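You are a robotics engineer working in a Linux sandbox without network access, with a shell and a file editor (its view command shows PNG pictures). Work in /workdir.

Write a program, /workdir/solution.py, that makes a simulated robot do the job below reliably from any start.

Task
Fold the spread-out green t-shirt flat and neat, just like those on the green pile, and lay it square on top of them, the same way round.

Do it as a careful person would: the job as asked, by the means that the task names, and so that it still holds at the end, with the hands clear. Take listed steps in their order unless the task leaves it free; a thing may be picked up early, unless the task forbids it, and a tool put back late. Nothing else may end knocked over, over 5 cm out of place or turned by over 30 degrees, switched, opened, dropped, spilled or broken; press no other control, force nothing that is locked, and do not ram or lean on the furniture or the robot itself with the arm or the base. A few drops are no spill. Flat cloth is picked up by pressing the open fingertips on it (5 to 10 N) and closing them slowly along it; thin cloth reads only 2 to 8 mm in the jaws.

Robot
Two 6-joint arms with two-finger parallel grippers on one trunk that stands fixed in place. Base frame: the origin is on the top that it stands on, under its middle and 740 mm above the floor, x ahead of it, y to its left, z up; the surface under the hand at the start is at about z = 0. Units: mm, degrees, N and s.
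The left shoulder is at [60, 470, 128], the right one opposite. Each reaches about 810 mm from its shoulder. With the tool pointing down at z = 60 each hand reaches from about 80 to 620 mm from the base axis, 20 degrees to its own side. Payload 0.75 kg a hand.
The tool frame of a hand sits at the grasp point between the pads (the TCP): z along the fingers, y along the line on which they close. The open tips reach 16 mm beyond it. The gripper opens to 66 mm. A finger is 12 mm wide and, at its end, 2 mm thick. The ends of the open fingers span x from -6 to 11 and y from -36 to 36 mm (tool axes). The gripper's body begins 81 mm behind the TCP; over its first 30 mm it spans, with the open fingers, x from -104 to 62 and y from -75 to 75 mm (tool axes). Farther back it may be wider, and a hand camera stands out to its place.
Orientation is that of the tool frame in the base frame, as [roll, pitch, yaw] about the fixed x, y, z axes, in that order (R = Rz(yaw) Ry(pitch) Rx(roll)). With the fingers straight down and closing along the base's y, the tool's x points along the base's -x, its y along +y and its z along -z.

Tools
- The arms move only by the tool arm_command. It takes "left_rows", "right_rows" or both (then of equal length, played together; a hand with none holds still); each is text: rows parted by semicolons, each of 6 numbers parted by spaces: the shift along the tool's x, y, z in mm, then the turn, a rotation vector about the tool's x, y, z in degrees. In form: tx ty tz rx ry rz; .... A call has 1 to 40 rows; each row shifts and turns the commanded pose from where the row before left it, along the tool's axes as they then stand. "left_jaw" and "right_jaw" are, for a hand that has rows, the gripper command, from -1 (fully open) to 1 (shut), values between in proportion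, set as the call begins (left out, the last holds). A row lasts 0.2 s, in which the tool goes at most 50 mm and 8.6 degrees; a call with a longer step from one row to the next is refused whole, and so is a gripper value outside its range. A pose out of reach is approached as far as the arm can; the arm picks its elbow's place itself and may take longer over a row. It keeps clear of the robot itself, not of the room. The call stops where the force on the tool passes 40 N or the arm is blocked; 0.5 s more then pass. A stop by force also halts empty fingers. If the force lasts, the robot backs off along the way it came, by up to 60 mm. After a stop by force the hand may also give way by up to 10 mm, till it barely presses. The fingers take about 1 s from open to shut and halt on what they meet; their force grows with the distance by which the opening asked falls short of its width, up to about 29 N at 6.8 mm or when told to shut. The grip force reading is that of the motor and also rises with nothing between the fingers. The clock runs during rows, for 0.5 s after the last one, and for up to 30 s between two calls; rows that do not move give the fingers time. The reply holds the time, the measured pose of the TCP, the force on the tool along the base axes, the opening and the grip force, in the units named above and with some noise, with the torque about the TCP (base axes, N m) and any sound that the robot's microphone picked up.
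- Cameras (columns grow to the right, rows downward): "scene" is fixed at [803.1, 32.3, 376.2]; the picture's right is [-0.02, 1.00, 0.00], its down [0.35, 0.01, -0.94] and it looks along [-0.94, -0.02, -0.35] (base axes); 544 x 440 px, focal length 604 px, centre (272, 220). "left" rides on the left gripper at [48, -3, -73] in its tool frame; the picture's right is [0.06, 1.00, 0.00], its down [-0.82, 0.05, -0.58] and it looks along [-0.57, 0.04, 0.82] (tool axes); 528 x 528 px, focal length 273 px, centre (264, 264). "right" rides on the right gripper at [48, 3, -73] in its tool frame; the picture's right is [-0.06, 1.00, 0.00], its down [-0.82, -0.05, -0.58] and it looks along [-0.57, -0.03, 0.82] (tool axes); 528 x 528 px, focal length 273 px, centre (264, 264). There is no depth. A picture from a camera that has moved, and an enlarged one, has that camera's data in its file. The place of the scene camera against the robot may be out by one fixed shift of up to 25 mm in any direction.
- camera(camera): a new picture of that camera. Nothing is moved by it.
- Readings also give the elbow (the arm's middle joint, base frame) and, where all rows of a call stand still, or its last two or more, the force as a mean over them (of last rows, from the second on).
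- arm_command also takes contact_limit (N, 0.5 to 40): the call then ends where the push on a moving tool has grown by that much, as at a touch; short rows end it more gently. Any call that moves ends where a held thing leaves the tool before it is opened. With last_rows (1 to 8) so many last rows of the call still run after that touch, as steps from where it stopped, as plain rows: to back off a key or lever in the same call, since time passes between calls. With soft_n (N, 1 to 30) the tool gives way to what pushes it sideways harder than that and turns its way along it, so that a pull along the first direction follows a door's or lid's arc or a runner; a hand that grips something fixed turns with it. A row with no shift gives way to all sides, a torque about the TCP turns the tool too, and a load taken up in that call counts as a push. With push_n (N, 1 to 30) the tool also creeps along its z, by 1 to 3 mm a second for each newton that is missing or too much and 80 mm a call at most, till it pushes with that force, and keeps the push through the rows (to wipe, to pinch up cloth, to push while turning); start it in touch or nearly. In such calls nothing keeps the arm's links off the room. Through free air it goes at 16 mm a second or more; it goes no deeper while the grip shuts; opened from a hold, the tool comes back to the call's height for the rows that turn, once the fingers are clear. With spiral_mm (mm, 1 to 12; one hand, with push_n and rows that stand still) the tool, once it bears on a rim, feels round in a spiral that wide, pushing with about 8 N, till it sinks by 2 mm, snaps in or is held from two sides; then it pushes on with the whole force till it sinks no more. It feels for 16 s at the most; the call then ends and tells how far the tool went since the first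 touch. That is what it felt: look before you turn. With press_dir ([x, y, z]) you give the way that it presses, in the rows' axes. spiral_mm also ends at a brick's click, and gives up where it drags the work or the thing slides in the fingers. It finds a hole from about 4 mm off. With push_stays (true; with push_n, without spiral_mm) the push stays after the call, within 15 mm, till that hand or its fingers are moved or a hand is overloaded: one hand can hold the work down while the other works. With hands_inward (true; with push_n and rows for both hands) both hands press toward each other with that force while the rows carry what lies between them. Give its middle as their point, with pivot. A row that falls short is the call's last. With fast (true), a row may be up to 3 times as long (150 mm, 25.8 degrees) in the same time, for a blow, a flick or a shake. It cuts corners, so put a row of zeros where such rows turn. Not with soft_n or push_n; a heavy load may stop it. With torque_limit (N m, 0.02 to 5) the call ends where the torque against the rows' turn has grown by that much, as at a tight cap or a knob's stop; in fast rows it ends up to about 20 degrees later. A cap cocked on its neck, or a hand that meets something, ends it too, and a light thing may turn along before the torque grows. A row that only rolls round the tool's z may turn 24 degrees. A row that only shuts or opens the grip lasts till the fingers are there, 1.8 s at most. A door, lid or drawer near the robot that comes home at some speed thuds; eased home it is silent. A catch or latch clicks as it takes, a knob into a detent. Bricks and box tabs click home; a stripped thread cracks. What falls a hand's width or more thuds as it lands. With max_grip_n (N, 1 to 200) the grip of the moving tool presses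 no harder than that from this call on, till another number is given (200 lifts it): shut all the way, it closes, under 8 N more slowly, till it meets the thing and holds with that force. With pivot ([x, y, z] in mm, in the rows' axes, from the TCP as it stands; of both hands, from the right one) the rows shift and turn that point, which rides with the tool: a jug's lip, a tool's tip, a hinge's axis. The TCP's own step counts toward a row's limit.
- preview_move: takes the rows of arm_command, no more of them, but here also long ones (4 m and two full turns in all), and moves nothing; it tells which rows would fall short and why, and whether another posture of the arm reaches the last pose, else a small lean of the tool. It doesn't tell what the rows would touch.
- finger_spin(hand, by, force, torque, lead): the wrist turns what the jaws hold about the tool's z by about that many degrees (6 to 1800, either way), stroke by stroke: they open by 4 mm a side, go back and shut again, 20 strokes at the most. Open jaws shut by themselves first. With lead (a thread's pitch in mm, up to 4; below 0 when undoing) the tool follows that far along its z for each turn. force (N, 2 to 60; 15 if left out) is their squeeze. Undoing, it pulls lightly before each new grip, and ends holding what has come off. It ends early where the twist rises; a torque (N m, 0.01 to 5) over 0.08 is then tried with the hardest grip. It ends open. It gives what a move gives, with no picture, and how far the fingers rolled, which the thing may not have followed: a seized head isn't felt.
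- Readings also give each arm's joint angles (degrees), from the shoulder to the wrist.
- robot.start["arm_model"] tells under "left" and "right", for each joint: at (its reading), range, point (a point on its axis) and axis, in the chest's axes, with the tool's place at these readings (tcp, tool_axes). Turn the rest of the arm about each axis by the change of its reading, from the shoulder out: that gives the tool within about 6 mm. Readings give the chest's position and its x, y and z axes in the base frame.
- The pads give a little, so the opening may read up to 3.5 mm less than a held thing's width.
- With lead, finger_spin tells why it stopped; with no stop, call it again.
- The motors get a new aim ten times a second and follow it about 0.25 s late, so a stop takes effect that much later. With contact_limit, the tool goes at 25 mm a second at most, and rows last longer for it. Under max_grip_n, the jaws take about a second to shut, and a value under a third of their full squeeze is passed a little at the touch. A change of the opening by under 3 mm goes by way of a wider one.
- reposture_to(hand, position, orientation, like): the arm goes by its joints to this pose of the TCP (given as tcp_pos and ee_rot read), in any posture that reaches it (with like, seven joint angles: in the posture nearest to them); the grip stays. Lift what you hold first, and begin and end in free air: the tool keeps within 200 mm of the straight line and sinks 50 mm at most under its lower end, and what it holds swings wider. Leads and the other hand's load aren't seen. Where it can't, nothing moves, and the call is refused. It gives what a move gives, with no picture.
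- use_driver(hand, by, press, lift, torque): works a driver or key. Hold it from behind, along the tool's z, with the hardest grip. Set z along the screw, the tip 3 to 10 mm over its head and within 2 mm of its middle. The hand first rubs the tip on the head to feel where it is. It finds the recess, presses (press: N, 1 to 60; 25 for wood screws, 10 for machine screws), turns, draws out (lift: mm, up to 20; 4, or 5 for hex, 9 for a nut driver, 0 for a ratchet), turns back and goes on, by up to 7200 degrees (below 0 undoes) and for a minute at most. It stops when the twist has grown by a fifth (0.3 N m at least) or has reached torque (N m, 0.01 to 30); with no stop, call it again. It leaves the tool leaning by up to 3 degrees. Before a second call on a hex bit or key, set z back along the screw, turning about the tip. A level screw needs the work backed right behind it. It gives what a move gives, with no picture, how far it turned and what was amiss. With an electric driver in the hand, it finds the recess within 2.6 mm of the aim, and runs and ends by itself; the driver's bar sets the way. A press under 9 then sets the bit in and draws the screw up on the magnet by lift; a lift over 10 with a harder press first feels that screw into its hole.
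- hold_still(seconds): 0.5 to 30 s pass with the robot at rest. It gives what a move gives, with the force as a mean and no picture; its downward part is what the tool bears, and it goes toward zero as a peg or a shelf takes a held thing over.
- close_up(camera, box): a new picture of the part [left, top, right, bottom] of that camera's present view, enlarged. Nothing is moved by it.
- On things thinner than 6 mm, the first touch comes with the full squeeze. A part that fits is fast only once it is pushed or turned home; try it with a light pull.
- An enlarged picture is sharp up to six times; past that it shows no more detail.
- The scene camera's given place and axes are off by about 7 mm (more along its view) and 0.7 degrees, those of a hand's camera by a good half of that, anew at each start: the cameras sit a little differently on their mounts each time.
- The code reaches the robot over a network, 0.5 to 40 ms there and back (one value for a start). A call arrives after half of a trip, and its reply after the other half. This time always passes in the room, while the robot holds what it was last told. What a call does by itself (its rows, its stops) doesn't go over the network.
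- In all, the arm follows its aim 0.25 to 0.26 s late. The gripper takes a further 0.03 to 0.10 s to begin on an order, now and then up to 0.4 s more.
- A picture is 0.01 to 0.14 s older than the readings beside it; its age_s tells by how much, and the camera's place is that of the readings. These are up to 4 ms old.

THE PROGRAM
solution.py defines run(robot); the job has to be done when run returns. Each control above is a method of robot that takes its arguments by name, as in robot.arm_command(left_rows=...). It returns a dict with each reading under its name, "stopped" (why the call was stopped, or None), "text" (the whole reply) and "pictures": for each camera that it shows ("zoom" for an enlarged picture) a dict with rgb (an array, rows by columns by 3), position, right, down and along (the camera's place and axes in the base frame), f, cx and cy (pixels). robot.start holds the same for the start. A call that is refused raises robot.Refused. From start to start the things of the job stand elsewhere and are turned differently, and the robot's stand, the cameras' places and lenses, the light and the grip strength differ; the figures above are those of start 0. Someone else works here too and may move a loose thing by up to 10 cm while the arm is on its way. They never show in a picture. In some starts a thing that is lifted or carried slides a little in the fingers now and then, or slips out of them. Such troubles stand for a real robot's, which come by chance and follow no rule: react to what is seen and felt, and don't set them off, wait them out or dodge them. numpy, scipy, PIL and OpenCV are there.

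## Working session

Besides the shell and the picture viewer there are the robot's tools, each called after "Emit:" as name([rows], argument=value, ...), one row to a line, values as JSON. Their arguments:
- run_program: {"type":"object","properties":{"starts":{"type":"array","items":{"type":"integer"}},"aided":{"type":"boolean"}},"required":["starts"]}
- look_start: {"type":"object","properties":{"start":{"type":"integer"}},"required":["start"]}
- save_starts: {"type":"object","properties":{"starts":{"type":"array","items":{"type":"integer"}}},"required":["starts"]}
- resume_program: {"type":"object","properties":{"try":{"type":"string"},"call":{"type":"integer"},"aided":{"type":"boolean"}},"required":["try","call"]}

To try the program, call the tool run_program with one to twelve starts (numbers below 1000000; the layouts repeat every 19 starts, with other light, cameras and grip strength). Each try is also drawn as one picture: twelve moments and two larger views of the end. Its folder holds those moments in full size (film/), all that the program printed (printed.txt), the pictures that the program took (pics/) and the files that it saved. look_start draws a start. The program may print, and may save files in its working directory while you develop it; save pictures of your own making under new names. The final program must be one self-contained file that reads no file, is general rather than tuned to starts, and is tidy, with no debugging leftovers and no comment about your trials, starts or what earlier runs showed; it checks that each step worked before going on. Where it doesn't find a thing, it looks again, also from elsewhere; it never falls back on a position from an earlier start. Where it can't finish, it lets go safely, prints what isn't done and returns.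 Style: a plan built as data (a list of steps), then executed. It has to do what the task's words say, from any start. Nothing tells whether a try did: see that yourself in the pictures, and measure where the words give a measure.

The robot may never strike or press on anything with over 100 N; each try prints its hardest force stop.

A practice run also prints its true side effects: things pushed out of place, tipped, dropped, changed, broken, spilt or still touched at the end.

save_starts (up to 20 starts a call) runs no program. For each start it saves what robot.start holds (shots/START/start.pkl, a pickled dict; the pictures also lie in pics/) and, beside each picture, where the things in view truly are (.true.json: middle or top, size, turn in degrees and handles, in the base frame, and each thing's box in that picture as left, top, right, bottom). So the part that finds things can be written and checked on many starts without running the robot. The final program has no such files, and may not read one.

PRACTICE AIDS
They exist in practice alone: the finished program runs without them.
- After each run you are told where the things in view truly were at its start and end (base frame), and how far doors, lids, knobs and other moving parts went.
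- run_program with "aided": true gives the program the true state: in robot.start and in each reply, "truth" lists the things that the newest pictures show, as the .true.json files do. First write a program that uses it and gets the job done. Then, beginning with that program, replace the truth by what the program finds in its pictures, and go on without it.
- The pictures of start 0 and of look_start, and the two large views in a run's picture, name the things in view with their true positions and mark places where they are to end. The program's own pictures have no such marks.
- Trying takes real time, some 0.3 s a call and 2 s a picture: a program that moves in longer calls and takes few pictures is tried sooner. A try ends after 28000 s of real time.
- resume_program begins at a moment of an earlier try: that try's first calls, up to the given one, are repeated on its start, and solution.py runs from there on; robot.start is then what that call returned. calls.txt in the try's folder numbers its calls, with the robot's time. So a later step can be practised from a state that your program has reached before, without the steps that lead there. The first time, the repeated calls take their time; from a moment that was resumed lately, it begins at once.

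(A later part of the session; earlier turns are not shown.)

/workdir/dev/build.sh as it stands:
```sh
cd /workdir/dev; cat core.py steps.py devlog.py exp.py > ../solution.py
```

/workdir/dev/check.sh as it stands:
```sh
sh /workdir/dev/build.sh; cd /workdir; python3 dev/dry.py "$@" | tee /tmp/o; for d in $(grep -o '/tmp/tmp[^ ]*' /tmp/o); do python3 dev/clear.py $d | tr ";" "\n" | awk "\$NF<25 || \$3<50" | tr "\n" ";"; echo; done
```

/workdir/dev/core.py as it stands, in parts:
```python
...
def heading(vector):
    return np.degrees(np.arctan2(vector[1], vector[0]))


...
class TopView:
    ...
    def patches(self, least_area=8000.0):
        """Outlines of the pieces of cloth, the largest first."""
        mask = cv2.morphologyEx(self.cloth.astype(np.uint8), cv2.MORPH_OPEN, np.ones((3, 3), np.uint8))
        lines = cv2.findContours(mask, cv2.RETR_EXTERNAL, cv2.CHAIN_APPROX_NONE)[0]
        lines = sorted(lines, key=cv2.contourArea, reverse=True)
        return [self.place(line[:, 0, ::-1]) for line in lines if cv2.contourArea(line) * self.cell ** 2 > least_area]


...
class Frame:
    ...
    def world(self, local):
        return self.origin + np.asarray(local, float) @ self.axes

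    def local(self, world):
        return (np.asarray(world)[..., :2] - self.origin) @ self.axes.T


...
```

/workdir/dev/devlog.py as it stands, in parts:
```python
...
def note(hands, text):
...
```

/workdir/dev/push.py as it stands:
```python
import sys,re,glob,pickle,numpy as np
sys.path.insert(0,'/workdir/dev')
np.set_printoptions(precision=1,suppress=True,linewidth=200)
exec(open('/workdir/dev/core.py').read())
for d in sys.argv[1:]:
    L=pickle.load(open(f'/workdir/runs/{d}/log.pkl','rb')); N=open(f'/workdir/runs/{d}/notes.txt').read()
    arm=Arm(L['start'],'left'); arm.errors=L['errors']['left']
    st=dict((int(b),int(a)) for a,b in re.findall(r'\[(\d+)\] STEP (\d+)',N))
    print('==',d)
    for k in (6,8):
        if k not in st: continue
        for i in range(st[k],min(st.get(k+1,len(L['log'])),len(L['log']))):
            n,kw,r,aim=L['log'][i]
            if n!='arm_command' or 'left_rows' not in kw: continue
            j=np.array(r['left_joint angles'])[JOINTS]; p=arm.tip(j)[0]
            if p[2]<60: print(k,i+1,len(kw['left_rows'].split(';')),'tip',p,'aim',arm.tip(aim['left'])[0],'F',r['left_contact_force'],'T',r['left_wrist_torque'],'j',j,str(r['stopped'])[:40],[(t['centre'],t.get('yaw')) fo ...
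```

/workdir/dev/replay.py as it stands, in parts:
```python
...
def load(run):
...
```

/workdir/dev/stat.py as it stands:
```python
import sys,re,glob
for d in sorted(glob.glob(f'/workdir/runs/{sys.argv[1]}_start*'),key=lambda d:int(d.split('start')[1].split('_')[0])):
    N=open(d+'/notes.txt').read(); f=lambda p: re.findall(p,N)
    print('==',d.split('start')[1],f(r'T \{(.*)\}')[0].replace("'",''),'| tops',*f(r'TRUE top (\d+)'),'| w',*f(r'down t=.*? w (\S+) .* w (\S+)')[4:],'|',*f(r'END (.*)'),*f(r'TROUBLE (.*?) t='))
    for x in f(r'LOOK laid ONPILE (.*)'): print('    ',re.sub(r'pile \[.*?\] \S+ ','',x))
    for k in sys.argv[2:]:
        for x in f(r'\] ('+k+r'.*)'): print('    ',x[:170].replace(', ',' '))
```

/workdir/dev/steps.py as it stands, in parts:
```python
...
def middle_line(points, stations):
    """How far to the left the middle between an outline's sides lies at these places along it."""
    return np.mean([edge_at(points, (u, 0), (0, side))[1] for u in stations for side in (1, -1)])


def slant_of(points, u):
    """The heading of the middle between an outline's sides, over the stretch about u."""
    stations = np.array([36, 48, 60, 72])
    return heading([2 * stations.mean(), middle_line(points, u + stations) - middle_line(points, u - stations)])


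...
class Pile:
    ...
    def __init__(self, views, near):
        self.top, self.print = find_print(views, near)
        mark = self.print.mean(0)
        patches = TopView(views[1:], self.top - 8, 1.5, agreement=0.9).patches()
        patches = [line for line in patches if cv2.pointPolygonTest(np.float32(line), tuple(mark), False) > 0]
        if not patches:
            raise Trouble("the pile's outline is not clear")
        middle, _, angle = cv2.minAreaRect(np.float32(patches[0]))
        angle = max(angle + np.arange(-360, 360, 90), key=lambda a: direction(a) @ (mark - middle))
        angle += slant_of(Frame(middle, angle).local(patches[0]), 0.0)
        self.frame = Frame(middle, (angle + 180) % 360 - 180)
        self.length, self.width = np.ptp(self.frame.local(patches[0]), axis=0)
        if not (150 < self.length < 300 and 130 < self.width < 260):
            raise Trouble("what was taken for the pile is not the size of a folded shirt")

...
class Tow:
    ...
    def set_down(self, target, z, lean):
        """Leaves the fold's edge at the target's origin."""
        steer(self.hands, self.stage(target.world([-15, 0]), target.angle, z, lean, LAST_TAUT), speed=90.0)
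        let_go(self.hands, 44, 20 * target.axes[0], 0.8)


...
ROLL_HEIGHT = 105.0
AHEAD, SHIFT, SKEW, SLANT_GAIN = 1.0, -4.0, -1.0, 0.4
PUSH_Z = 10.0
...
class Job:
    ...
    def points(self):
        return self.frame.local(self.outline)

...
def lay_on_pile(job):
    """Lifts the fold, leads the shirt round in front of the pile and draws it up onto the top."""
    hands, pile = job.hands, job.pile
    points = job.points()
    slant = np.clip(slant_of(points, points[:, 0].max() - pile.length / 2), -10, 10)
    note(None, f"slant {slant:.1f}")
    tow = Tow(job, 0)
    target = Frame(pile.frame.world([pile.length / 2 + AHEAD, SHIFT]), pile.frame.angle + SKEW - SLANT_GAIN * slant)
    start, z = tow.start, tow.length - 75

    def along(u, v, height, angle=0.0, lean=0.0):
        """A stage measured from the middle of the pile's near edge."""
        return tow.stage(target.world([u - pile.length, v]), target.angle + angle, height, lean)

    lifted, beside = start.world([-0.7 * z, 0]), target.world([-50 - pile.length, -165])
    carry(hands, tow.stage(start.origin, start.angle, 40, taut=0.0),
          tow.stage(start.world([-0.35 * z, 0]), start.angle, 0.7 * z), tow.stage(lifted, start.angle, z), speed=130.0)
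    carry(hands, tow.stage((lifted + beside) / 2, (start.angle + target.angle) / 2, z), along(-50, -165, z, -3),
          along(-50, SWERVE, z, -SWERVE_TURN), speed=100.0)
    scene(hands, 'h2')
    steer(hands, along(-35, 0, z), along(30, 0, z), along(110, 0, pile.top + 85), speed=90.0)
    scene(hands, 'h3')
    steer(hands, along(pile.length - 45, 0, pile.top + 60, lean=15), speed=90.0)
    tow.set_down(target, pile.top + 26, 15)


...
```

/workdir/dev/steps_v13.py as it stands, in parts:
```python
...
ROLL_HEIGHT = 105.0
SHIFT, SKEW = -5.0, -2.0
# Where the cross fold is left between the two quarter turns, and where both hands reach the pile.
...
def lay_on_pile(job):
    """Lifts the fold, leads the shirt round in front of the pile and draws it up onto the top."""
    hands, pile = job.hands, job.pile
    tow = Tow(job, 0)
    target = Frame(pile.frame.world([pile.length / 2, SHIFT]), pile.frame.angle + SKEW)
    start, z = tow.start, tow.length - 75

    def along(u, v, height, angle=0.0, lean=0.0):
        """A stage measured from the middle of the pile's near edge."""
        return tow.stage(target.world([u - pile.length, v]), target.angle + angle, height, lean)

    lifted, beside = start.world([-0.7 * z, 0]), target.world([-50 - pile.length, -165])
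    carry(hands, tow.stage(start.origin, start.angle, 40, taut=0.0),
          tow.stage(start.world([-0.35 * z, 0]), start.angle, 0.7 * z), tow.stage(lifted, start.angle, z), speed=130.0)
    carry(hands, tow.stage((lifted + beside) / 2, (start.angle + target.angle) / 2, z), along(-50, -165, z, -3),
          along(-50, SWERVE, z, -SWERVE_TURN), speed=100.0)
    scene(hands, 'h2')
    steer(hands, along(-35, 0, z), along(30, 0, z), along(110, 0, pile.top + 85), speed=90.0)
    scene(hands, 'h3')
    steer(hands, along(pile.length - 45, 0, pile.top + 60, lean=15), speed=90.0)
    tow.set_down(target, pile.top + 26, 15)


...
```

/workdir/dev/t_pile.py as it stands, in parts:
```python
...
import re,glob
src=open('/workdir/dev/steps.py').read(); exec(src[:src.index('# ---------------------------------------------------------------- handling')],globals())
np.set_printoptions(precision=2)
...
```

```bash
cd /workdir; python3 - <<'EOF'
s=open('dev/steps.py').read()
def rep(a,b,n=1):
    global s
    assert s.count(a)==n,(a,s.count(a))
    s=s.replace(a,b)
rep('''def slant_of(points, u):
    """The heading of the middle between an outline's sides, over the stretch about u."""
    stations = np.array([36, 48, 60, 72])
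    return heading([2 * stations.mean(), middle_line(points, u + stations) - middle_line(points, u - stations)])
''','''def slant_of(points):
    """The heading of the middle between the sides of an outline that lies about the origin."""
    stations = np.array([40, 52, 64, 76])
    return heading([2 * stations.mean(), middle_line(points, stations) - middle_line(points, -stations)])
''')
rep("local(patches[0]), 0.0)","local(patches[0]))")
rep('''    points = job.points()
    slant = np.clip(slant_of(points, points[:, 0].max() - pile.length / 2), -10, 10)
    note(None, f"slant {slant:.1f}")
''','')
rep("pile.length / 2 + AHEAD, SHIFT]), pile.frame.angle + SKEW - SLANT_GAIN * slant)","pile.length / 2, SHIFT]), pile.frame.angle + SKEW)")
rep("AHEAD, SHIFT, SKEW, SLANT_GAIN = 1.0, -4.0, -1.0, 0.4","SHIFT, SKEW = -5.0, -2.0")
rep("target.world([-15, 0])","target.world([-14, 0])")
open('dev/steps.py','w').write(s)
EOF
sh dev/check.sh 231
```

```text
The shirt lies folded on the pile.
231 /tmp/tmpt_ysyb8q_start231 [198] STEP 9
 58: pole 49 arms 88; 79: pole 49 arms 88; 89: pole 62 arms -3; 163: pole 48 arms 66; 164: pole 38 arms 53;
```

Emit:
run_program(starts=[227,228,229,230,231,232,233,235,237,242,244,250], aided=true)

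```text
start 227: the program ran to its end; ended at 166 s after 104 calls; force stops 0; side effects: ct tee is still touched; picture: runs/038_start227/film.png
truly, at the start (base frame, mm): green t-shirt middle [278.0, 35.0, 2.0], its own corners (two of the hem, then the upper outer ends) [[48.0, 203.0, 2.0], [45.0, -130.0, 2.0], [391.0, -218.0, 3.0], [395.0, 286.0, 3.0]], the middle of its top edge [481.0, 33.0, 2.0], 100% lying open; folded green t-shirt middle [374.0, 459.0, 52.0], turned 90.0 degrees; folded green t-shirt middle [368.0, 465.0, 31.0], turned 91.0 degrees; folded green t-shirt middle [365.0, 461.0, 10.0], turned 89.0 degrees
truly, at the end (base frame, mm): green t-shirt middle [309.0, -179.0, 54.0], its own corners (two of the hem, then the upper outer ends) [[262.0, -184.0, 15.0], [373.0, -317.0, 277.0], [245.0, -148.0, 20.0], [256.0, -187.0, 5.0]], the middle of its top edge [216.0, -83.0, 2.0], 28% lying open; folded green t-shirt middle [374.0, 459.0, 52.0], turned 90.0 degrees; folded green t-shirt middle [368.0, 465.0, 31.0], turned 91.0 degrees; folded green t-shirt middle [365.0, 461.0, 10.0], turned 89.0 degrees
While trying to fold the right side in: the cloth does not lie where it should.
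Gave up, as the shirt has lost its shape. Not done: fold the right side in; fold the upper half over; turn the folded shirt sideways; draw the pile within reach; lay the shirt on the pile; put the pile back; take the hands clear.

start 228: the program ran to its end; ended at 347 s after 199 calls; force stops 0; side effects: none; picture: runs/038_start228/film.png
truly, at the start (base frame, mm): green t-shirt middle [319.0, 12.0, 2.0], its own corners (two of the hem, then the upper outer ends) [[81.0, 170.0, 2.0], [94.0, -163.0, 2.0], [443.0, -236.0, 3.0], [424.0, 269.0, 3.0]], the middle of its top edge [522.0, 20.0, 2.0], 100% lying open; folded green t-shirt middle [374.0, 409.0, 52.0], turned 90.0 degrees; folded green t-shirt middle [368.0, 415.0, 31.0], turned 91.0 degrees; folded green t-shirt middle [365.0, 411.0, 10.0], turned 89.0 degrees
truly, at the end (base frame, mm): green t-shirt middle [389.0, 412.0, 73.0], its own corners (two of the hem, then the upper outer ends) [[300.0, 375.0, 72.0], [311.0, 456.0, 78.0], [367.0, 368.0, 71.0], [348.0, 450.0, 76.0]], the middle of its top edge [277.0, 401.0, 64.0], 29% lying open; folded green t-shirt middle [377.0, 411.0, 52.0], turned 90.0 degrees; folded green t-shirt middle [364.0, 415.0, 31.0], turned 90.0 degrees; folded green t-shirt middle [362.0, 415.0, 10.0], turned 90.0 degrees
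The shirt lies folded on the pile.

start 229: the program ran to its end; ended at 345 s after 199 calls; force stops 0; side effects: none; picture: runs/038_start229/film.png
truly, at the start (base frame, mm): green t-shirt middle [282.0, 20.0, 2.0], its own corners (two of the hem, then the upper outer ends) [[21.0, 135.0, 2.0], [90.0, -190.0, 2.0], [446.0, -203.0, 3.0], [342.0, 291.0, 3.0]], the middle of its top edge [481.0, 62.0, 2.0], 100% lying open; folded green t-shirt middle [374.0, 459.0, 52.0], turned 90.0 degrees; folded green t-shirt middle [368.0, 465.0, 31.0], turned 91.0 degrees; folded green t-shirt middle [365.0, 461.0, 10.0], turned 89.0 degrees
truly, at the end (base frame, mm): green t-shirt middle [392.0, 453.0, 75.0], its own corners (two of the hem, then the upper outer ends) [[298.0, 431.0, 71.0], [303.0, 486.0, 72.0], [380.0, 416.0, 72.0], [357.0, 488.0, 75.0]], the middle of its top edge [282.0, 454.0, 68.0], 27% lying open; folded green t-shirt middle [375.0, 455.0, 52.0], turned 88.0 degrees; folded green t-shirt middle [368.0, 460.0, 31.0], turned 89.0 degrees; folded green t-shirt middle [366.0, 460.0, 10.0], turned 89.0 degrees
The shirt lies folded on the pile.

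start 230: the program ran to its end; ended at 341 s after 197 calls; force stops 0; side effects: none; picture: runs/038_start230/film.png
truly, at the start (base frame, mm): green t-shirt middle [284.0, -69.0, 2.0], its own corners (two of the hem, then the upper outer ends) [[53.0, 99.0, 2.0], [52.0, -234.0, 2.0], [397.0, -322.0, 3.0], [400.0, 183.0, 3.0]], the middle of its top edge [487.0, -70.0, 2.0], 100% lying open; folded green t-shirt middle [324.0, 359.0, 52.0], turned 90.0 degrees; folded green t-shirt middle [318.0, 365.0, 31.0], turned 91.0 degrees; folded green t-shirt middle [315.0, 361.0, 10.0], turned 89.0 degrees
truly, at the end (base frame, mm): green t-shirt middle [338.0, 362.0, 74.0], its own corners (two of the hem, then the upper outer ends) [[254.0, 341.0, 71.0], [266.0, 413.0, 73.0], [330.0, 346.0, 67.0], [298.0, 398.0, 82.0]], the middle of its top edge [227.0, 364.0, 64.0], 28% lying open; folded green t-shirt middle [323.0, 358.0, 52.0], turned 88.0 degrees; folded green t-shirt middle [314.0, 364.0, 31.0], turned 90.0 degrees; folded green t-shirt middle [311.0, 363.0, 10.0], turned 90.0 degrees
The shirt lies folded on the pile.

start 231: the program ran to its end; ended at 352 s after 201 calls; force stops 0; side effects: none; picture: runs/038_start231/film.png
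truly, at the start (base frame, mm): green t-shirt middle [264.0, 73.0, 2.0], its own corners (two of the hem, then the upper outer ends) [[13.0, 209.0, 2.0], [56.0, -122.0, 2.0], [410.0, -163.0, 3.0], [346.0, 338.0, 3.0]], the middle of its top edge [465.0, 98.0, 2.0], 100% lying open; folded green t-shirt middle [324.0, 509.0, 52.0], turned 90.0 degrees; folded green t-shirt middle [315.0, 511.0, 10.0], turned 89.0 degrees
truly, at the end (base frame, mm): green t-shirt middle [318.0, 524.0, 75.0], its own corners (two of the hem, then the upper outer ends) [[227.0, 522.0, 70.0], [236.0, 591.0, 73.0], [289.0, 499.0, 70.0], [259.0, 480.0, 72.0]], the middle of its top edge [216.0, 486.0, 75.0], 29% lying open; folded green t-shirt middle [315.0, 536.0, 52.0], turned 70.0 degrees; folded green t-shirt middle [305.0, 516.0, 31.0], turned 91.0 degrees; folded green t-shirt middle [304.0, 516.0, 10.0], turned 90.0 degrees
The shirt lies folded on the pile.

start 232: the program ran to its end; ended at 355 s after 201 calls; force stops 0; side effects: none; picture: runs/038_start232/film.png
truly, at the start (base frame, mm): green t-shirt middle [320.0, 83.0, 2.0], its own corners (two of the hem, then the upper outer ends) [[71.0, 221.0, 2.0], [110.0, -110.0, 2.0], [464.0, -154.0, 3.0], [404.0, 347.0, 3.0]], the middle of its top edge [522.0, 107.0, 2.0], 100% lying open; folded green t-shirt middle [374.0, 509.0, 52.0], turned 90.0 degrees; folded green t-shirt middle [368.0, 515.0, 31.0], turned 91.0 degrees; folded green t-shirt middle [365.0, 511.0, 10.0], turned 89.0 degrees
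truly, at the end (base frame, mm): green t-shirt middle [385.0, 512.0, 75.0], its own corners (two of the hem, then the upper outer ends) [[305.0, 484.0, 71.0], [306.0, 546.0, 70.0], [366.0, 476.0, 71.0], [345.0, 554.0, 77.0]], the middle of its top edge [272.0, 504.0, 64.0], 27% lying open; folded green t-shirt middle [365.0, 512.0, 52.0], turned 89.0 degrees; folded green t-shirt middle [357.0, 515.0, 31.0], turned 91.0 degrees; folded green t-shirt middle [356.0, 515.0, 10.0], turned 91.0 degrees
The shirt lies folded on the pile.

start 233: the program ran to its end; ended at 336 s after 197 calls; force stops 0; side effects: none; picture: runs/038_start233/film.png
truly, at the start (base frame, mm): green t-shirt middle [316.0, -49.0, 2.0], its own corners (two of the hem, then the upper outer ends) [[90.0, 124.0, 2.0], [79.0, -208.0, 2.0], [423.0, -305.0, 3.0], [439.0, 199.0, 3.0]], the middle of its top edge [519.0, -56.0, 2.0], 100% lying open; folded green t-shirt middle [374.0, 359.0, 52.0], turned 90.0 degrees; folded green t-shirt middle [368.0, 365.0, 31.0], turned 91.0 degrees; folded green t-shirt middle [365.0, 361.0, 10.0], turned 89.0 degrees
truly, at the end (base frame, mm): green t-shirt middle [387.0, 365.0, 74.0], its own corners (two of the hem, then the upper outer ends) [[299.0, 347.0, 73.0], [323.0, 410.0, 71.0], [388.0, 350.0, 70.0], [350.0, 417.0, 77.0]], the middle of its top edge [270.0, 361.0, 67.0], 28% lying open; folded green t-shirt middle [369.0, 357.0, 52.0], turned 90.0 degrees; folded green t-shirt middle [359.0, 361.0, 31.0], turned 92.0 degrees; folded green t-shirt middle [356.0, 360.0, 10.0], turned 92.0 degrees
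The shirt lies folded on the pile.

start 235: the program ran to its end; ended at 337 s after 199 calls; force stops 0; side effects: none; picture: runs/038_start235/film.png
truly, at the start (base frame, mm): green t-shirt middle [297.0, -35.0, 2.0], its own corners (two of the hem, then the upper outer ends) [[64.0, 130.0, 2.0], [67.0, -203.0, 2.0], [414.0, -286.0, 3.0], [410.0, 218.0, 3.0]], the middle of its top edge [500.0, -33.0, 2.0], 100% lying open; folded green t-shirt middle [324.0, 409.0, 52.0], turned 90.0 degrees; folded green t-shirt middle [318.0, 415.0, 31.0], turned 91.0 degrees; folded green t-shirt middle [315.0, 411.0, 10.0], turned 89.0 degrees
truly, at the end (base frame, mm): green t-shirt middle [332.0, 415.0, 75.0], its own corners (two of the hem, then the upper outer ends) [[243.0, 393.0, 73.0], [249.0, 445.0, 72.0], [336.0, 365.0, 71.0], [292.0, 469.0, 77.0]], the middle of its top edge [223.0, 415.0, 64.0], 26% lying open; folded green t-shirt middle [313.0, 414.0, 52.0], turned 90.0 degrees; folded green t-shirt middle [304.0, 418.0, 31.0], turned 91.0 degrees; folded green t-shirt middle [301.0, 417.0, 10.0], turned 91.0 degrees
The shirt lies folded on the pile.

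start 237: the program ran to its end; ended at 333 s after 195 calls; force stops 0; side effects: none; picture: runs/038_start237/film.png
truly, at the start (base frame, mm): green t-shirt middle [324.0, -100.0, 2.0], its own corners (two of the hem, then the upper outer ends) [[108.0, 87.0, 2.0], [79.0, -245.0, 2.0], [415.0, -361.0, 3.0], [459.0, 141.0, 3.0]], the middle of its top edge [526.0, -118.0, 2.0], 100% lying open; folded green t-shirt middle [374.0, 309.0, 52.0], turned 90.0 degrees; folded green t-shirt middle [368.0, 315.0, 31.0], turned 91.0 degrees; folded green t-shirt middle [365.0, 311.0, 10.0], turned 89.0 degrees
truly, at the end (base frame, mm): green t-shirt middle [385.0, 314.0, 75.0], its own corners (two of the hem, then the upper outer ends) [[310.0, 270.0, 72.0], [318.0, 354.0, 71.0], [385.0, 313.0, 67.0], [352.0, 358.0, 82.0]], the middle of its top edge [271.0, 313.0, 64.0], 28% lying open; folded green t-shirt middle [381.0, 308.0, 52.0], turned 89.0 degrees; folded green t-shirt middle [362.0, 313.0, 31.0], turned 91.0 degrees; folded green t-shirt middle [359.0, 312.0, 10.0], turned 90.0 degrees
The shirt lies folded on the pile.

start 242: the program ran to its end; ended at 342 s after 199 calls; force stops 0; side effects: none; picture: runs/038_start242/film.png
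truly, at the start (base frame, mm): green t-shirt middle [280.0, 101.0, 2.0], its own corners (two of the hem, then the upper outer ends) [[52.0, 271.0, 2.0], [46.0, -62.0, 2.0], [390.0, -153.0, 3.0], [399.0, 351.0, 3.0]], the middle of its top edge [483.0, 97.0, 2.0], 100% lying open; folded green t-shirt middle [324.0, 509.0, 52.0], turned 90.0 degrees; folded green t-shirt middle [318.0, 515.0, 31.0], turned 91.0 degrees; folded green t-shirt middle [315.0, 511.0, 10.0], turned 89.0 degrees
truly, at the end (base frame, mm): green t-shirt middle [340.0, 509.0, 74.0], its own corners (two of the hem, then the upper outer ends) [[245.0, 475.0, 72.0], [264.0, 562.0, 76.0], [309.0, 490.0, 67.0], [307.0, 530.0, 75.0]], the middle of its top edge [232.0, 523.0, 64.0], 29% lying open; folded green t-shirt middle [345.0, 501.0, 52.0], turned 89.0 degrees; folded green t-shirt middle [323.0, 505.0, 31.0], turned 90.0 degrees; folded green t-shirt middle [321.0, 505.0, 10.0], turned 90.0 degrees
The shirt lies folded on the pile.

start 244: the program ran to its end; ended at 344 s after 199 calls; force stops 0; side effects: none; picture: runs/038_start244/film.png
truly, at the start (base frame, mm): green t-shirt middle [283.0, -2.0, 2.0], its own corners (two of the hem, then the upper outer ends) [[50.0, 163.0, 2.0], [53.0, -170.0, 2.0], [400.0, -254.0, 3.0], [396.0, 251.0, 3.0]], the middle of its top edge [486.0, -1.0, 2.0], 100% lying open; folded green t-shirt middle [324.0, 409.0, 52.0], turned 90.0 degrees; folded green t-shirt middle [318.0, 415.0, 31.0], turned 91.0 degrees; folded green t-shirt middle [315.0, 411.0, 10.0], turned 89.0 degrees
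truly, at the end (base frame, mm): green t-shirt middle [334.0, 405.0, 74.0], its own corners (two of the hem, then the upper outer ends) [[255.0, 364.0, 71.0], [254.0, 450.0, 71.0], [317.0, 358.0, 71.0], [285.0, 440.0, 74.0]], the middle of its top edge [218.0, 400.0, 64.0], 29% lying open; folded green t-shirt middle [325.0, 409.0, 52.0], turned 89.0 degrees; folded green t-shirt middle [311.0, 412.0, 31.0], turned 90.0 degrees; folded green t-shirt middle [308.0, 411.0, 10.0], turned 91.0 degrees
The shirt lies folded on the pile.

start 250: the program ran to its end; ended at 349 s after 201 calls; force stops 0; side effects: none; picture: runs/038_start250/film.png
truly, at the start (base frame, mm): green t-shirt middle [264.0, 73.0, 2.0], its own corners (two of the hem, then the upper outer ends) [[13.0, 209.0, 2.0], [56.0, -122.0, 2.0], [410.0, -163.0, 3.0], [346.0, 338.0, 3.0]], the middle of its top edge [465.0, 98.0, 2.0], 100% lying open; folded green t-shirt middle [324.0, 509.0, 52.0], turned 90.0 degrees; folded green t-shirt middle [318.0, 515.0, 31.0], turned 91.0 degrees; folded green t-shirt middle [315.0, 511.0, 10.0], turned 89.0 degrees
truly, at the end (base frame, mm): green t-shirt middle [335.0, 507.0, 75.0], its own corners (two of the hem, then the upper outer ends) [[258.0, 478.0, 73.0], [251.0, 543.0, 72.0], [341.0, 484.0, 70.0], [294.0, 544.0, 84.0]], the middle of its top edge [226.0, 509.0, 64.0], 28% lying open; folded green t-shirt middle [325.0, 502.0, 52.0], turned 90.0 degrees; folded green t-shirt middle [306.0, 506.0, 31.0], turned 90.0 degrees; folded green t-shirt middle [305.0, 506.0, 10.0], turned 90.0 degrees
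The shirt lies folded on the pile.
```

```bash
cd /workdir; python3 dev/stat.py 038; python3 dev/ends.py 038; cat runs/038_start227/notes.txt | cut -c1-330 | tail -22; python3 dev/push.py 038_start231 | cut -c1-300
```

```text
== 227 HEM_ALLOWANCE: -4.0, SLEEVE_ALLOWANCE: 6.0 | tops 21 28 | w | the shirt has lost its shape
== 228 HEM_ALLOWANCE: -2.0, SLEEVE_ALLOWANCE: 14.0 | tops 22 31 33 38 34 | w ('5.9', '6.5') ('6.2', '5.3') | height 27.0 print shift [0.2 -0.1] 
     top 94 neck [-99. -11.] corners [[112 -86] [111 93] [-102 78] [-88 -107]] hem [[-76 -38] [-67 45]] 
== 229 HEM_ALLOWANCE: -4.0, SLEEVE_ALLOWANCE: 6.0 | tops 25 37 51 40 35 | w ('5.6', '6.2') ('5.8', '5.8') | height 33.0 print shift [4.4 6.6] 
     top 104 neck [-93. -4.] corners [[117 -81] [115 77] [-80 92] [-76 -96]] hem [[-77 -26] [-74 29]] 
== 230 HEM_ALLOWANCE: -2.0, SLEEVE_ALLOWANCE: 14.0 | tops 23 35 33 40 32 | w ('6.3', '6.8') ('7.0', '5.7') | height 36.0 print shift [-0.6 3.5] 
     top 93 neck [-96. 2.] corners [[119 89] [-93 87] [-90 -95] [109 -85]] hem [[-68 -19] [-59 53]] 
== 231 HEM_ALLOWANCE: -4.0, SLEEVE_ALLOWANCE: 6.0 | tops 18 42 41 38 40 | w ('5.6', '3.1') ('5.9', '1.0') | height 37.0 print shift [30.6 18.5] 
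     top 103 neck [-78. -80.] corners [[71 100] [-97 93] [-24 -140] [123 -59]] hem [[-79 -42] [-92 26]] 
== 232 HEM_ALLOWANCE: -2.0, SLEEVE_ALLOWANCE: 14.0 | tops 25 40 39 40 40 | w ('7.0', '5.2') ('6.0', '7.8') | height 31.0 print shift [1.8 -2.9] 
     top 99 neck [-91. -10.] corners [[118 -86] [106 90] [-88 76] [-70 -102]] hem [[-59 -29] [-58 33]] 
== 233 HEM_ALLOWANCE: -4.0, SLEEVE_ALLOWANCE: 6.0 | tops 24 36 33 38 35 | w ('6.2', '5.3') ('5.5', '5.5') | height 36.0 print shift [-5.6 -2.1] 
     top 94 neck [-99. 4.] corners [[113 89] [-89 94] [-98 -83] [115 -79]] hem [[-69 -11] [-45 52]] 
== 235 HEM_ALLOWANCE: -4.0, SLEEVE_ALLOWANCE: 6.0 | tops 26 25 34 43 40 | w ('5.2', '5.2') ('5.9', '5.9') | height 36.0 print shift [5.3 4.8] 
     top 97 neck [-90. 1.] corners [[114 -80] [119 80] [-95 77] [-92 -84]] hem [[-69 -22] [-65 31]] 
== 237 HEM_ALLOWANCE: -4.0, SLEEVE_ALLOWANCE: 6.0 | tops 27 43 34 35 39 | w ('5.6', '6.6') ('5.9', '4.6') | height 39.0 print shift [-8.6 5.6] 
     top 95 neck [-109. 1.] corners [[103 -81] [107 82] [-96 91] [-103 -82]] hem [[-70 -41] [-63 43]] 
== 242 HEM_ALLOWANCE: -2.0, SLEEVE_ALLOWANCE: 14.0 | tops 20 27 31 37 33 | w ('7.8', '6.3') ('7.0', '6.7') | height 29.0 print shift [0.7 9.2] 
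     top 103 neck [-113. 17.] corners [[103 81] [-94 119] [-107 -80] [92 -78]] hem [[-99 -31] [-82 57]] 
== 244 HEM_ALLOWANCE: -2.0, SLEEVE_ALLOWANCE: 14.0 | tops 21 28 34 38 34 | w ('6.6', '6.6') ('5.9', '6.6') | height 29.0 print shift [-2.5 -1.2] 
     top 93 neck [-106. -11.] corners [[105 -85] [109 89] [-107 73] [-93 -106]] hem [[-68 -46] [-72 40]] 
== 250 HEM_ALLOWANCE: -2.0, SLEEVE_ALLOWANCE: 14.0 | tops 22 27 34 39 42 | w ('6.4', '6.1') ('5.8', '2.6') | height 34.0 print shift [6.7 9.4] 
     top 96 neck [-99. 6.] corners [[105 -85] [110 83] [-98 93] [-98 -88]] hem [[-67 -26] [-74 39]] 
ok
[37] down t=52.8 | l [140.3 189.6 9.5] aim [140.1 182.1 12. ] Fz 1.8 w 2.4 | r [142.2 -188.7 9.6] aim [140.1 -182.1 12. ] Fz 1.9 w 2.4 
[46] LOOK flipped t=63.1 TRUE top 21 mid [260, 0, 4] neck [69, 0, 2] own [[487, 161, 2], [483, -164, 7], [145, -229, 13], [152, 236, 13]] corners [[483, -164, 7], [487, 161, 2], [155, 248, 2], [143, -232, 5]] 
[46] face down [48.2 2.1] -0.6 miss [4.1 12.8 15. ] 
[46] STEP 2 
[49] sighted left n 22 miss 2.5 shift -2.0 
[50] sighted right n 23 miss 9.3 shift -0.8 
[54] shut t=77.9 | l [479.2 149. 2.4] aim [482. 155.1 2.4] Fz 8.8 w 2.4 | r [152.9 219.5 8.2] aim [156.5 223.8 14.3] Fz 3.5 w 38.1 
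[56] shut t=81.1 | l [479.2 149.2 2.4] aim [482. 155.1 2.4] Fz 7.8 w 2.4 | r [166.9 222.1 8.2] aim [156.5 223.8 8.2] Fz 7.8 w 2.7 
[58] down t=86.3 | l [481.3 40.3 11.4] aim [480.9 35.8 19. ] Fz 3.4 w 2.2 | r [171.1 -32.3 12.1] aim [169.9 -31.2 19. ] Fz 3.4 w 2.4 
[67] LOOK side0 t=101.4 TRUE top 28 mid [262, -30, 6] neck [68, -4, 2] own [[482, 37, 19], [486, -155, 12], [153, -230, 13], [164, -62, 15]] corners [[486, -155, 12], [486, 95, 11], [65, 67, 10], [150, -234, 6]] 
[67] slid [-0.2 -2.8] 1.6 over 88 edges [[77, 83, 82, 84, 85, 86, 87], [130, 234, 220, 160, 161, 160, 160]] 
[67] STEP 3 
[70] sighted right n 21 miss 2.4 shift -1.8 
[71] sighted left n 23 miss 5.8 shift -0.7 
[75] shut t=116.5 | l [153. -211.8 4.8] aim [151.8 -218.7 16. ] Fz 3.3 w 37.5 | r [474.6 -144.6 4.2] aim [478.7 -151.2 4.2] Fz 9.0 w 2.4 
[77] shut t=119.7 | l [164.7 -214.1 4.6] aim [151.8 -218.7 4.6] Fz 8.7 w 2.7 | r [474.5 -144.6 4.2] aim [478.7 -151.2 4.2] Fz 8.8 w 2.4 
[79] down t=125.0 | l [168.2 24.7 12.9] aim [165.9 19.8 19. ] Fz 3.2 w 2.7 | r [471.4 -38.2 11.6] aim [474.6 -34.2 19. ] Fz 1.8 w 2.4 
[88] LOOK side1 ONPILE top 342 pile [374 459] 0 neck [-181. -505.] corners [[-28 -493] [-152 -441] [-212 -566] [-102 -643]] hem [[-103 -636] [-161 -582]] 
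[88] RETRY the cloth does not lie where it should t=139.9 
[95] pile [381.7 457.8] 0.9 220 182 56.0 
[101] again [22.3 57.3 85.1] 
[101] TROUBLE the shirt has lost its shape t=160.3 
== 038_start231
6 141 6 tip [323.  636.9  29.6] aim [323.9 635.9  29.6] F [0.4, 2.2, 3.6] T [-0.1, 0.16, -0.04] j [ -44.5   14.8  112.    19.    74.1 -142.3] None [([318.0, 515.0, 31.0], 91.0), ([324.0, 509.0, 52.0], 90.0)]
6 142 3 tip [320.6 626.9   7.3] aim [324.  625.9  11.5] F [3.1, 4.1, 1.5] T [-0.14, 0.17, -0.11] j [ -43.6   16.6  114.8   19.7   70.1 -143.4] None [([318.0, 515.0, 31.0], 91.0), ([324.0, 509.0, 52.0], 90.0)]
6 143 8 tip [320.6 539.    7.1] aim [324.4 536.5  14.7] F [6.0, 4.4, -1.9] T [-0.08, 0.17, -0.13] j [ -31.9    8.8  127.1   25.    62.8 -136.3] None [([319.0, 444.0, 31.0], 93.0), ([325.0, 441.0, 52.0], 91.0)]
6 144 9 tip [322.8 474.9   9.8] aim [324.4 473.   16.7] F [6.7, 3.7, -1.6] T [-0.09, 0.16, -0.13] j [ -20.6    4.3  132.8   29.4   58.  -129. ] None [([317.0, 381.0, 31.0], 92.0), ([324.0, 377.0, 52.0], 91.0)]
6 145 9 tip [322.2 412.6  10.9] aim [324.4 409.5  16.4] F [7.8, 2.9, -1.7] T [-0.05, 0.19, -0.19] j [  -8.     1.6  136.1   33.6   53.  -120.4] None [([317.0, 319.0, 31.0], 92.0), ([323.0, 315.0, 52.0], 91.0)]
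6 146 9 tip [322.  350.3   8.4] aim [324.4 346.1  15.1] F [3.9, 1.0, -0.9] T [0.0, 0.19, -0.19] j [   5.6    1.5  136.8   37.5   46.9 -111.4] None [([315.0, 256.0, 31.0], 91.0), ([322.0, 253.0, 52.0], 90.0)]
6 147 9 tip [319.9 288.6  10. ] aim [324.4 282.6  16.4] F [-5.8, 4.3, 2.0] T [0.02, 0.19, -0.16] j [  18.7    2.7  134.6   39.2   42.  -100.4] None [([314.0, 194.0, 31.0], 91.0), ([320.0, 192.0, 52.0], 90.0)]
8 187 5 tip [327.3  70.1  28.5] aim [329.3  65.7  34.2] F [-7.4, 14.3, -0.2] T [0.07, -0.07, -0.01] j [ 62.   50.8  49.1 -13.2 105.4 153.4] None [([314.0, 194.0, 31.0], 91.0), ([311.0, 191.0, 10.0], 91.0), ([326.0, 212.0, 52.0], 69.0)]
8 188 3 tip [326.5  77.    3.9] aim [329.   75.7  15.9] F [8.5, -16.2, 0.8] T [0.2, 0.06, 0.04] j [ 61.7  50.9  53.8 -13.  101.  153.6] None [([311.0, 191.0, 10.0], 91.0), ([314.0, 194.0, 31.0], 91.0), ([326.0, 212.0, 52.0], 69.0)]
8 189 8 tip [324.  167.3  10.5] aim [328.7 165.4  23.1] F [5.8, -11.5, -3.0] T [0.14, 0.12, 0.06] j [ 56.6  34.8  83.  -14.6  88.  152.4] None [([312.0, 265.0, 10.0], 89.0), ([315.0, 266.0, 31.0], 88.0), ([325.0, 282.0, 52.0], 66.0)]
8 190 9 tip [325.8 229.6  11.7] aim [329.4 229.2  21.3] F [6.3, -9.6, -2.8] T [0.18, 0.15, 0.13] j [ 51.6  26.3  97.7 -16.5  80.4 150.3] None [([310.0, 326.0, 10.0], 89.0), ([313.0, 328.0, 31.0], 89.0), ([322.0, 345.0, 52.0], 68.0)]
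8 191 9 tip [328.2 293.2  10.9] aim [330.1 292.9  18.5] F [6.4, -7.7, -3.2] T [0.13, 0.16, 0.12] j [ 45.2  19.6 109.3 -19.1  74.3 147.1] None [([309.0, 390.0, 10.0], 90.0), ([310.0, 391.0, 31.0], 90.0), ([320.0, 409.0, 52.0], 68.0)]
8 192 9 tip [328.3 356.6  10. ] aim [330.8 356.7  16.6] F [5.5, -5.8, -1.7] T [0.14, 0.12, 0.12] j [ 37.6  13.6 119.2 -22.5  68.5 143. ] None [([308.0, 453.0, 31.0], 90.0), ([307.0, 453.0, 10.0], 90.0), ([319.0, 472.0, 52.0], 69.0)]
8 193 9 tip [329.  420.4  10.6] aim [331.5 420.5  16.2] F [5.2, -4.5, -2.3] T [-0.03, 0.1, 0.12] j [ 27.9   8.4 126.8 -26.4  63.1 137.3] None [([305.0, 516.0, 31.0], 91.0), ([304.0, 516.0, 10.0], 90.0), ([315.0, 536.0, 52.0], 70.0)]
```

View /workdir/pics/t.png

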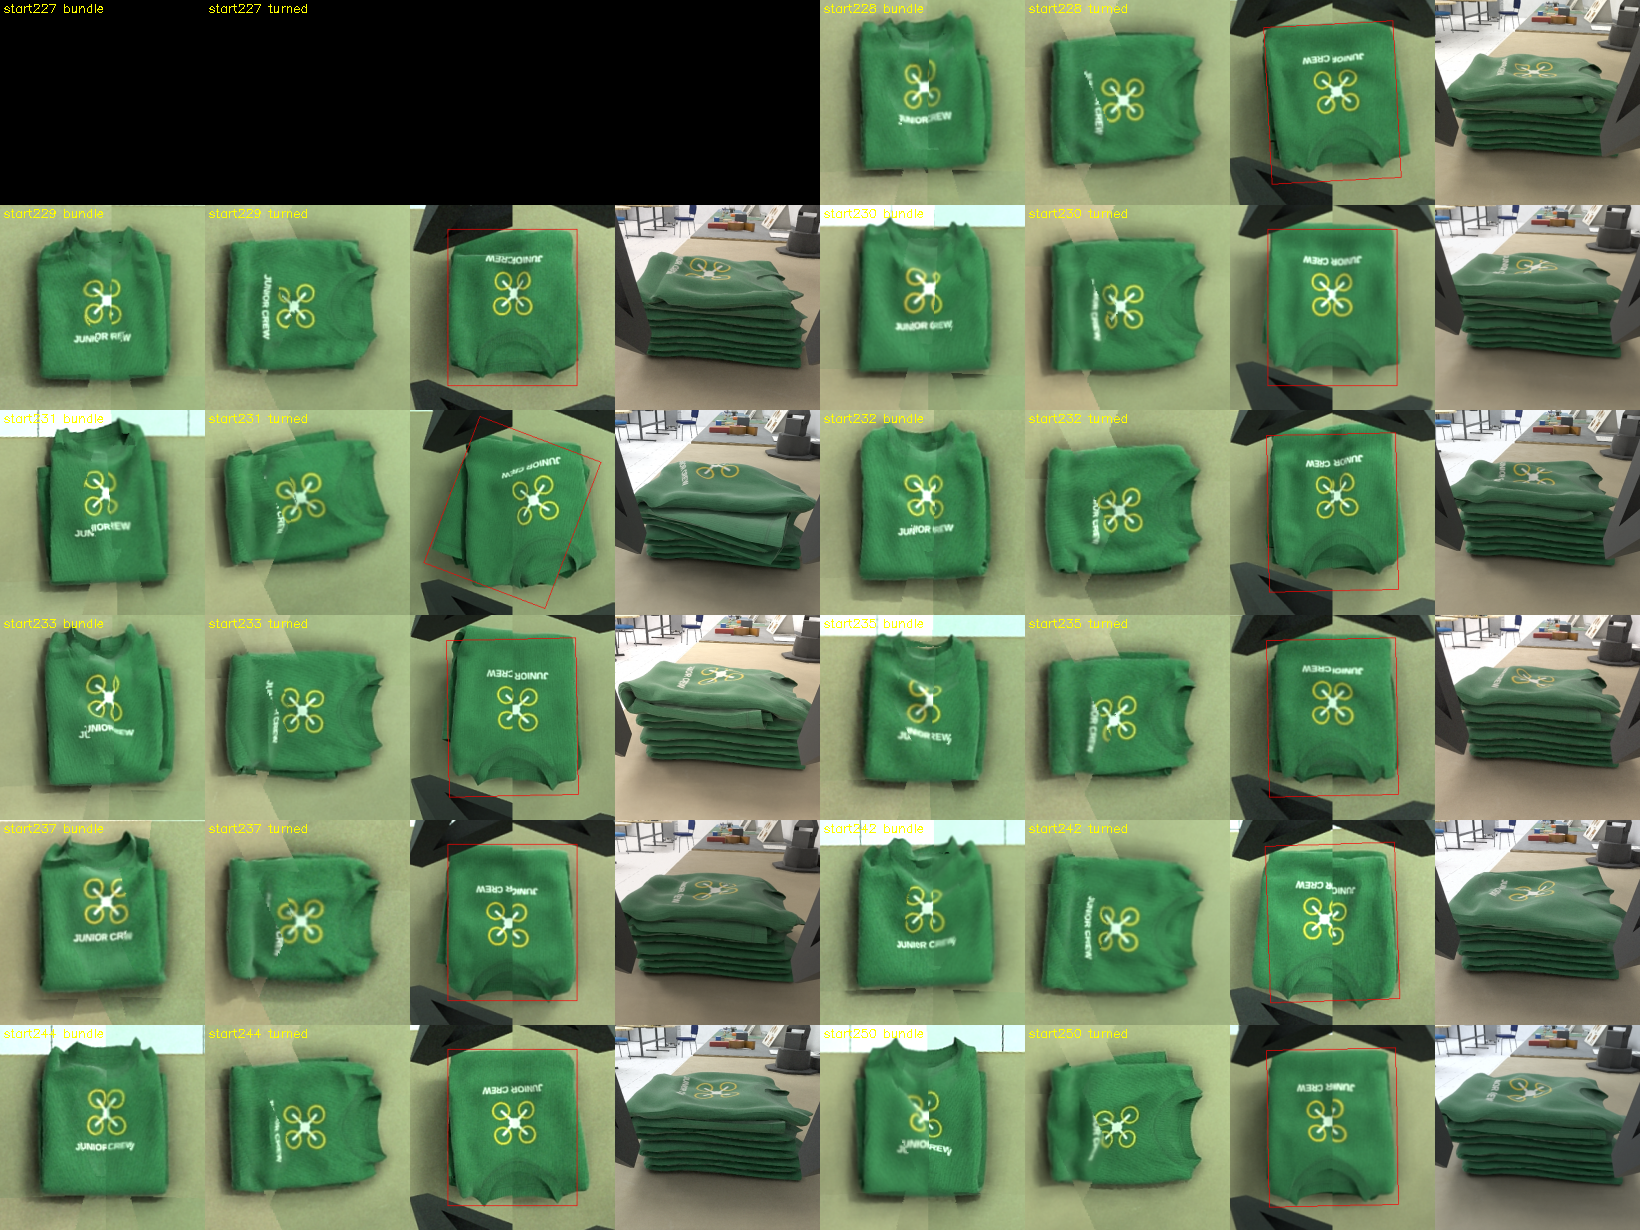

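```bash
cd /workdir; for s in 038_start231 038_start250 037_start226; do echo $s; sed -n '/STEP 4/,/STEP 8/p' runs/$s/notes.txt | grep -E "shut|down|size|sighted" | cut -c1-200; done; python3 - <<'EOF'
import pickle,cv2,numpy as np
L=pickle.load(open('/workdir/runs/038_start227/log.pkl','rb'))
for i in range(76,90):
    n,kw,r,aim=L['log'][i]
    print(i+1,n,{k:v for k,v in kw.items() if 'rows' not in k},r.get('right_tcp_pos'),r.get('right_ee_rot'),r.get('right_width'),r.get('right_contact_force'))
ims=[r['pictures'][kw['camera']]['rgb'] for n,kw,r,a in L['log'][80:88] if n=='camera']
cv2.imwrite('/workdir/pics/t.png',np.hstack([cv2.resize(i,(400,400)) for i in ims])[...,::-1])
EOF
```

```text
038_start231
[92] sighted left n 24 miss 0.6 shift 0.6 
[93] sighted right n 27 miss 2.5 shift -1.5 
[97] shut t=156.7 | l [72.1 49.9 6. ] aim [66.8 53. 6. ] Fz 9.1 w 3.1 | r [68.3 -55. 14.1] aim [66.2 -53.4 16.2] Fz 3.3 w 49.7 
[99] shut t=164.2 | l [72. 49.9 5.9] aim [66.8 53. 6. ] Fz 10.9 w 3.1 | r [73.9 -50.4 6.6] aim [66.2 -53.4 6.6] Fz 10.2 w 7.7 
[101] down t=170.7 | l [508.7 70.8 16. ] aim [516.2 68.8 29. ] Fz 2.1 w 3.1 | r [513.9 -29.6 17.8] aim [517.7 -28.6 29. ] Fz 2.8 w 3.5 
[110] size [237.7 186.4] mid [131.3 -5.3] 
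[113] sighted left n 21 miss 0.9 shift -0.8 
[114] sighted right n 21 miss 2.4 shift -2.1 
[118] shut t=193.7 | l [332.1 83.3 5.6] aim [335.1 81.8 5.6] Fz 10.5 w 5.9 | r [315.2 -67.9 17.8] aim [312.4 -65.4 25. ] Fz 3.6 w 56.0 
[120] shut t=197.1 | l [332.3 83. 5.7] aim [335.1 81.8 5.6] Fz 11.2 w 5.9 | r [339.2 -63.6 5.7] aim [337.4 -64.8 5.7] Fz 11.6 w 4.2 
[123] down t=203.9 | l [326.6 26.7 8.1] aim [328.6 24.1 24. ] Fz 1.1 w 5.6 | r [185.9 30.8 14.9] aim [181.9 35.7 24. ] Fz 1.7 w 3.1 
[133] size [234. 190.5] mid [111.6 -16.2] 
[157] sighted left n 24 miss 1.3 shift -2.4 
[158] sighted right n 66 miss 6.4 shift 0.8 
[162] shut t=274.9 | l [195.2 11.3 6. ] aim [193.4 9.1 6. ] Fz 8.4 w 7.0 | r [340.1 29.9 15.4] aim [338.8 33.5 25. ] Fz 1.6 w 56.0 
[164] shut t=278.1 | l [195.2 11.2 6. ] aim [193.4 9.1 6. ] Fz 8.7 w 7.0 | r [343.5 6.4 4.3] aim [338.8 8.5 4.3] Fz 8.1 w 1.0 
[173] down t=292.6 | l [418.7 269.4 76. ] aim [425.4 266.6 82. ] Fz 1.2 w 5.9 | r [419.8 113.3 74.1] aim [419.2 118.3 82. ] Fz 0.7 w 1.0 
038_start250
[92] sighted left n 25 miss 0.9 shift 1.1 
[93] sighted right n 23 miss 2.4 shift -5.0 
[97] shut t=157.5 | l [85.8 71.1 6.7] aim [82. 76.5 6.7] Fz 11.8 w 2.9 | r [68.6 -61.3 14.6] aim [68.1 -58.5 19. ] Fz 3.7 w 49.9 
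[99] shut t=160.8 | l [85.8 71.2 6.6] aim [82. 76.5 6.7] Fz 12.6 w 2.9 | r [76.4 -56.2 7. ] aim [68.1 -58.5 7. ] Fz 7.8 w 1.6 
[101] down t=167.4 | l [503.6 72.8 16.4] aim [509.4 73.6 29. ] Fz 2.5 w 2.9 | r [516.5 -53.7 17.5] aim [518.9 -50.9 29. ] Fz 2.1 w 1.3 
[110] size [231.7 189.7] mid [136.6 -4.8] 
[113] sighted left n 21 miss 1.4 shift -0.9 
[114] sighted right n 23 miss 3.3 shift -3.5 
[118] shut t=190.8 | l [337.4 79.8 8.4] aim [340.6 84.7 8.4] Fz 9.4 w 7.0 | r [314.5 -63.2 19.7] aim [312.6 -59.8 25. ] Fz 2.9 w 56.0 
[120] shut t=194.3 | l [337.6 79.7 8.3] aim [340.6 84.7 8.4] Fz 8.5 w 7.0 | r [338.6 -59.9 8.9] aim [337.6 -60. 8.9] Fz 9.8 w 6.4 
[123] down t=201.4 | l [322.1 25.7 9.7] aim [325. 28.8 24. ] Fz 2.9 w 6.4 | r [188.6 30.1 15.2] aim [185.5 36.6 24. ] Fz 1.8 w 6.1 
[133] size [223.5 190.5] mid [113.8 -9.2] 
[157] sighted left n 25 miss 3.1 shift -4.1 
[158] sighted right n 62 miss 2.9 shift 0.1 
[162] shut t=271.8 | l [188.3 15.9 7.1] aim [187.5 16.9 7.1] Fz 10.5 w 6.7 | r [338.6 31.8 14.9] aim [335.6 36.4 25. ] Fz 1.1 w 56.0 
[164] shut t=275.1 | l [188.4 15.5 7.1] aim [187.5 16.9 7.1] Fz 10.4 w 6.7 | r [339.2 12.3 6.3] aim [335.6 11.3 6.3] Fz 7.8 w 5.8 
[173] down t=289.3 | l [421.1 262.8 75.3] aim [428.3 265.2 83. ] Fz 2.2 w 5.8 | r [424. 112.7 73.7] aim [422.7 114.4 83. ] Fz 1.1 w 2.6 
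037_start226
[92] sighted left n 23 miss 1.2 shift 1.5 
[93] sighted right n 23 miss 1.8 shift -1.4 
[97] shut t=165.0 | l [85. 69. 6.1] aim [78.7 72.1 6.1] Fz 10.1 w 2.9 | r [78.2 -63.9 14.5] aim [74.2 -63.3 18.4] Fz 3.1 w 49.6 
[99] shut t=169.0 | l [84.9 68.9 6. ] aim [78.7 72.1 6.1] Fz 11.2 w 2.9 | r [85.5 -60.7 4.2] aim [74.2 -63.3 4.2] Fz 9.8 w 5.3 
[101] down t=175.7 | l [503. 73.9 17.8] aim [508.1 73.1 29. ] Fz 2.3 w 2.9 | r [505.4 -56. 21.5] aim [508.1 -51.7 29. ] Fz 2.2 w 4.6 
[110] size [246.1 196.6] mid [122.3 -3.3] 
[113] sighted left n 21 miss 1.8 shift -0.4 
[114] sighted right n 23 miss 1.2 shift -0.8 
[118] shut t=198.4 | l [335.9 72.3 7.9] aim [339.7 76.4 7.9] Fz 10.2 w 6.1 | r [325.6 -71.4 19.4] aim [319.6 -67. 23. ] Fz 3.6 w 56.0 
[120] shut t=201.6 | l [336.1 72. 8. ] aim [339.7 76.4 7.9] Fz 10.2 w 6.1 | r [348.4 -69.6 7.8] aim [344.6 -67. 7.8] Fz 9.7 w 7.0 
[123] down t=208.4 | l [323.2 25.8 9. ] aim [323.8 26.4 24. ] Fz 1.8 w 5.8 | r [188.7 30. 12.5] aim [181.6 37.8 24. ] Fz 1.1 w 6.6 
[133] size [226.5 198. ] mid [109.5 -7.7] 
[156] sighted left n 23 miss 3.0 shift -2.2 
[157] sighted right n 33 miss 8.1 shift -8.9 
[161] shut t=272.5 | l [193.1 9.8 8.1] aim [189.4 7.9 8.1] Fz 9.4 w 6.7 | r [339.5 42.8 14. ] aim [333.5 50.1 25. ] Fz -0.4 w 55.7 
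[163] shut t=275.8 | l [193.1 9.4 8.1] aim [189.4 7.9 8.1] Fz 10.6 w 6.7 | r [340.7 22.3 4.9] aim [333.4 25.1 4.9] Fz 9.2 w 5.0 
[172] down t=290.0 | l [476.2 270.7 76.1] aim [481.8 272.4 83. ] Fz 1.6 w 6.2 | r [477.7 119.1 72.8] aim [481.2 124.3 83. ] Fz 1.1 w 3.8 
77 arm_command {'push_n': 7.0, 'press_dir': [0.5409114535432068, -0.005731921992483843, 0.8410600124224475], 'left_jaw': 1.0} [471.9, -147.1, 17.5] [-177.1, 0.2, -176.9] 2.4 [1.1, 3.7, 8.8]
78 arm_command {} [470.1, -119.9, 44.5] [-176.4, -0.4, -177.5] 2.4 [-10.3, -9.2, -0.2]
79 arm_command {} [467.1, -41.8, 24.1] [178.0, 5.9, -178.0] 2.4 [-6.0, -7.5, 1.8]
80 arm_command {'left_jaw': 0.2727272727272727, 'right_jaw': 0.2727272727272727} [467.7, -39.9, 24.0] [177.6, 6.3, -178.0] 24.3 [1.7, 1.2, 3.4]
81 arm_command {} [466.5, -33.0, 81.8] [174.1, 9.6, -178.4] 24.3 [0.9, 2.0, -5.3]
82 arm_command {'left_jaw': -1.0} [466.8, -32.3, 85.2] [173.8, 9.8, -178.5] 24.3 [3.2, 3.4, -3.5]
83 arm_command {'right_jaw': -1.0} [390.0, -164.7, 349.5] [179.6, -33.2, -5.4] 65.9 [4.8, 6.3, 2.6]
84 camera {'camera': 'left'} None None None None
85 camera {'camera': 'right'} None None None None
86 arm_command {'left_jaw': -1.0, 'right_jaw': -1.0} [219.4, -164.2, 355.3] [-179.1, -34.7, -5.2] 65.9 [1.5, 7.8, 3.8]
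87 camera {'camera': 'left'} None None None None
88 camera {'camera': 'right'} None None None None
89 arm_command {'left_jaw': -1.0, 'right_jaw': -1.0} [219.4, -164.9, 354.9] [-179.2, -34.8, -5.3] 65.9 [1.4, 7.9, 3.9]
90 arm_command {'left_jaw': -1.0, 'right_jaw': -1.0} [339.8, -321.8, 288.4] [-179.9, -3.4, -99.9] 65.9 [2.5, 1.5, 2.1]
```

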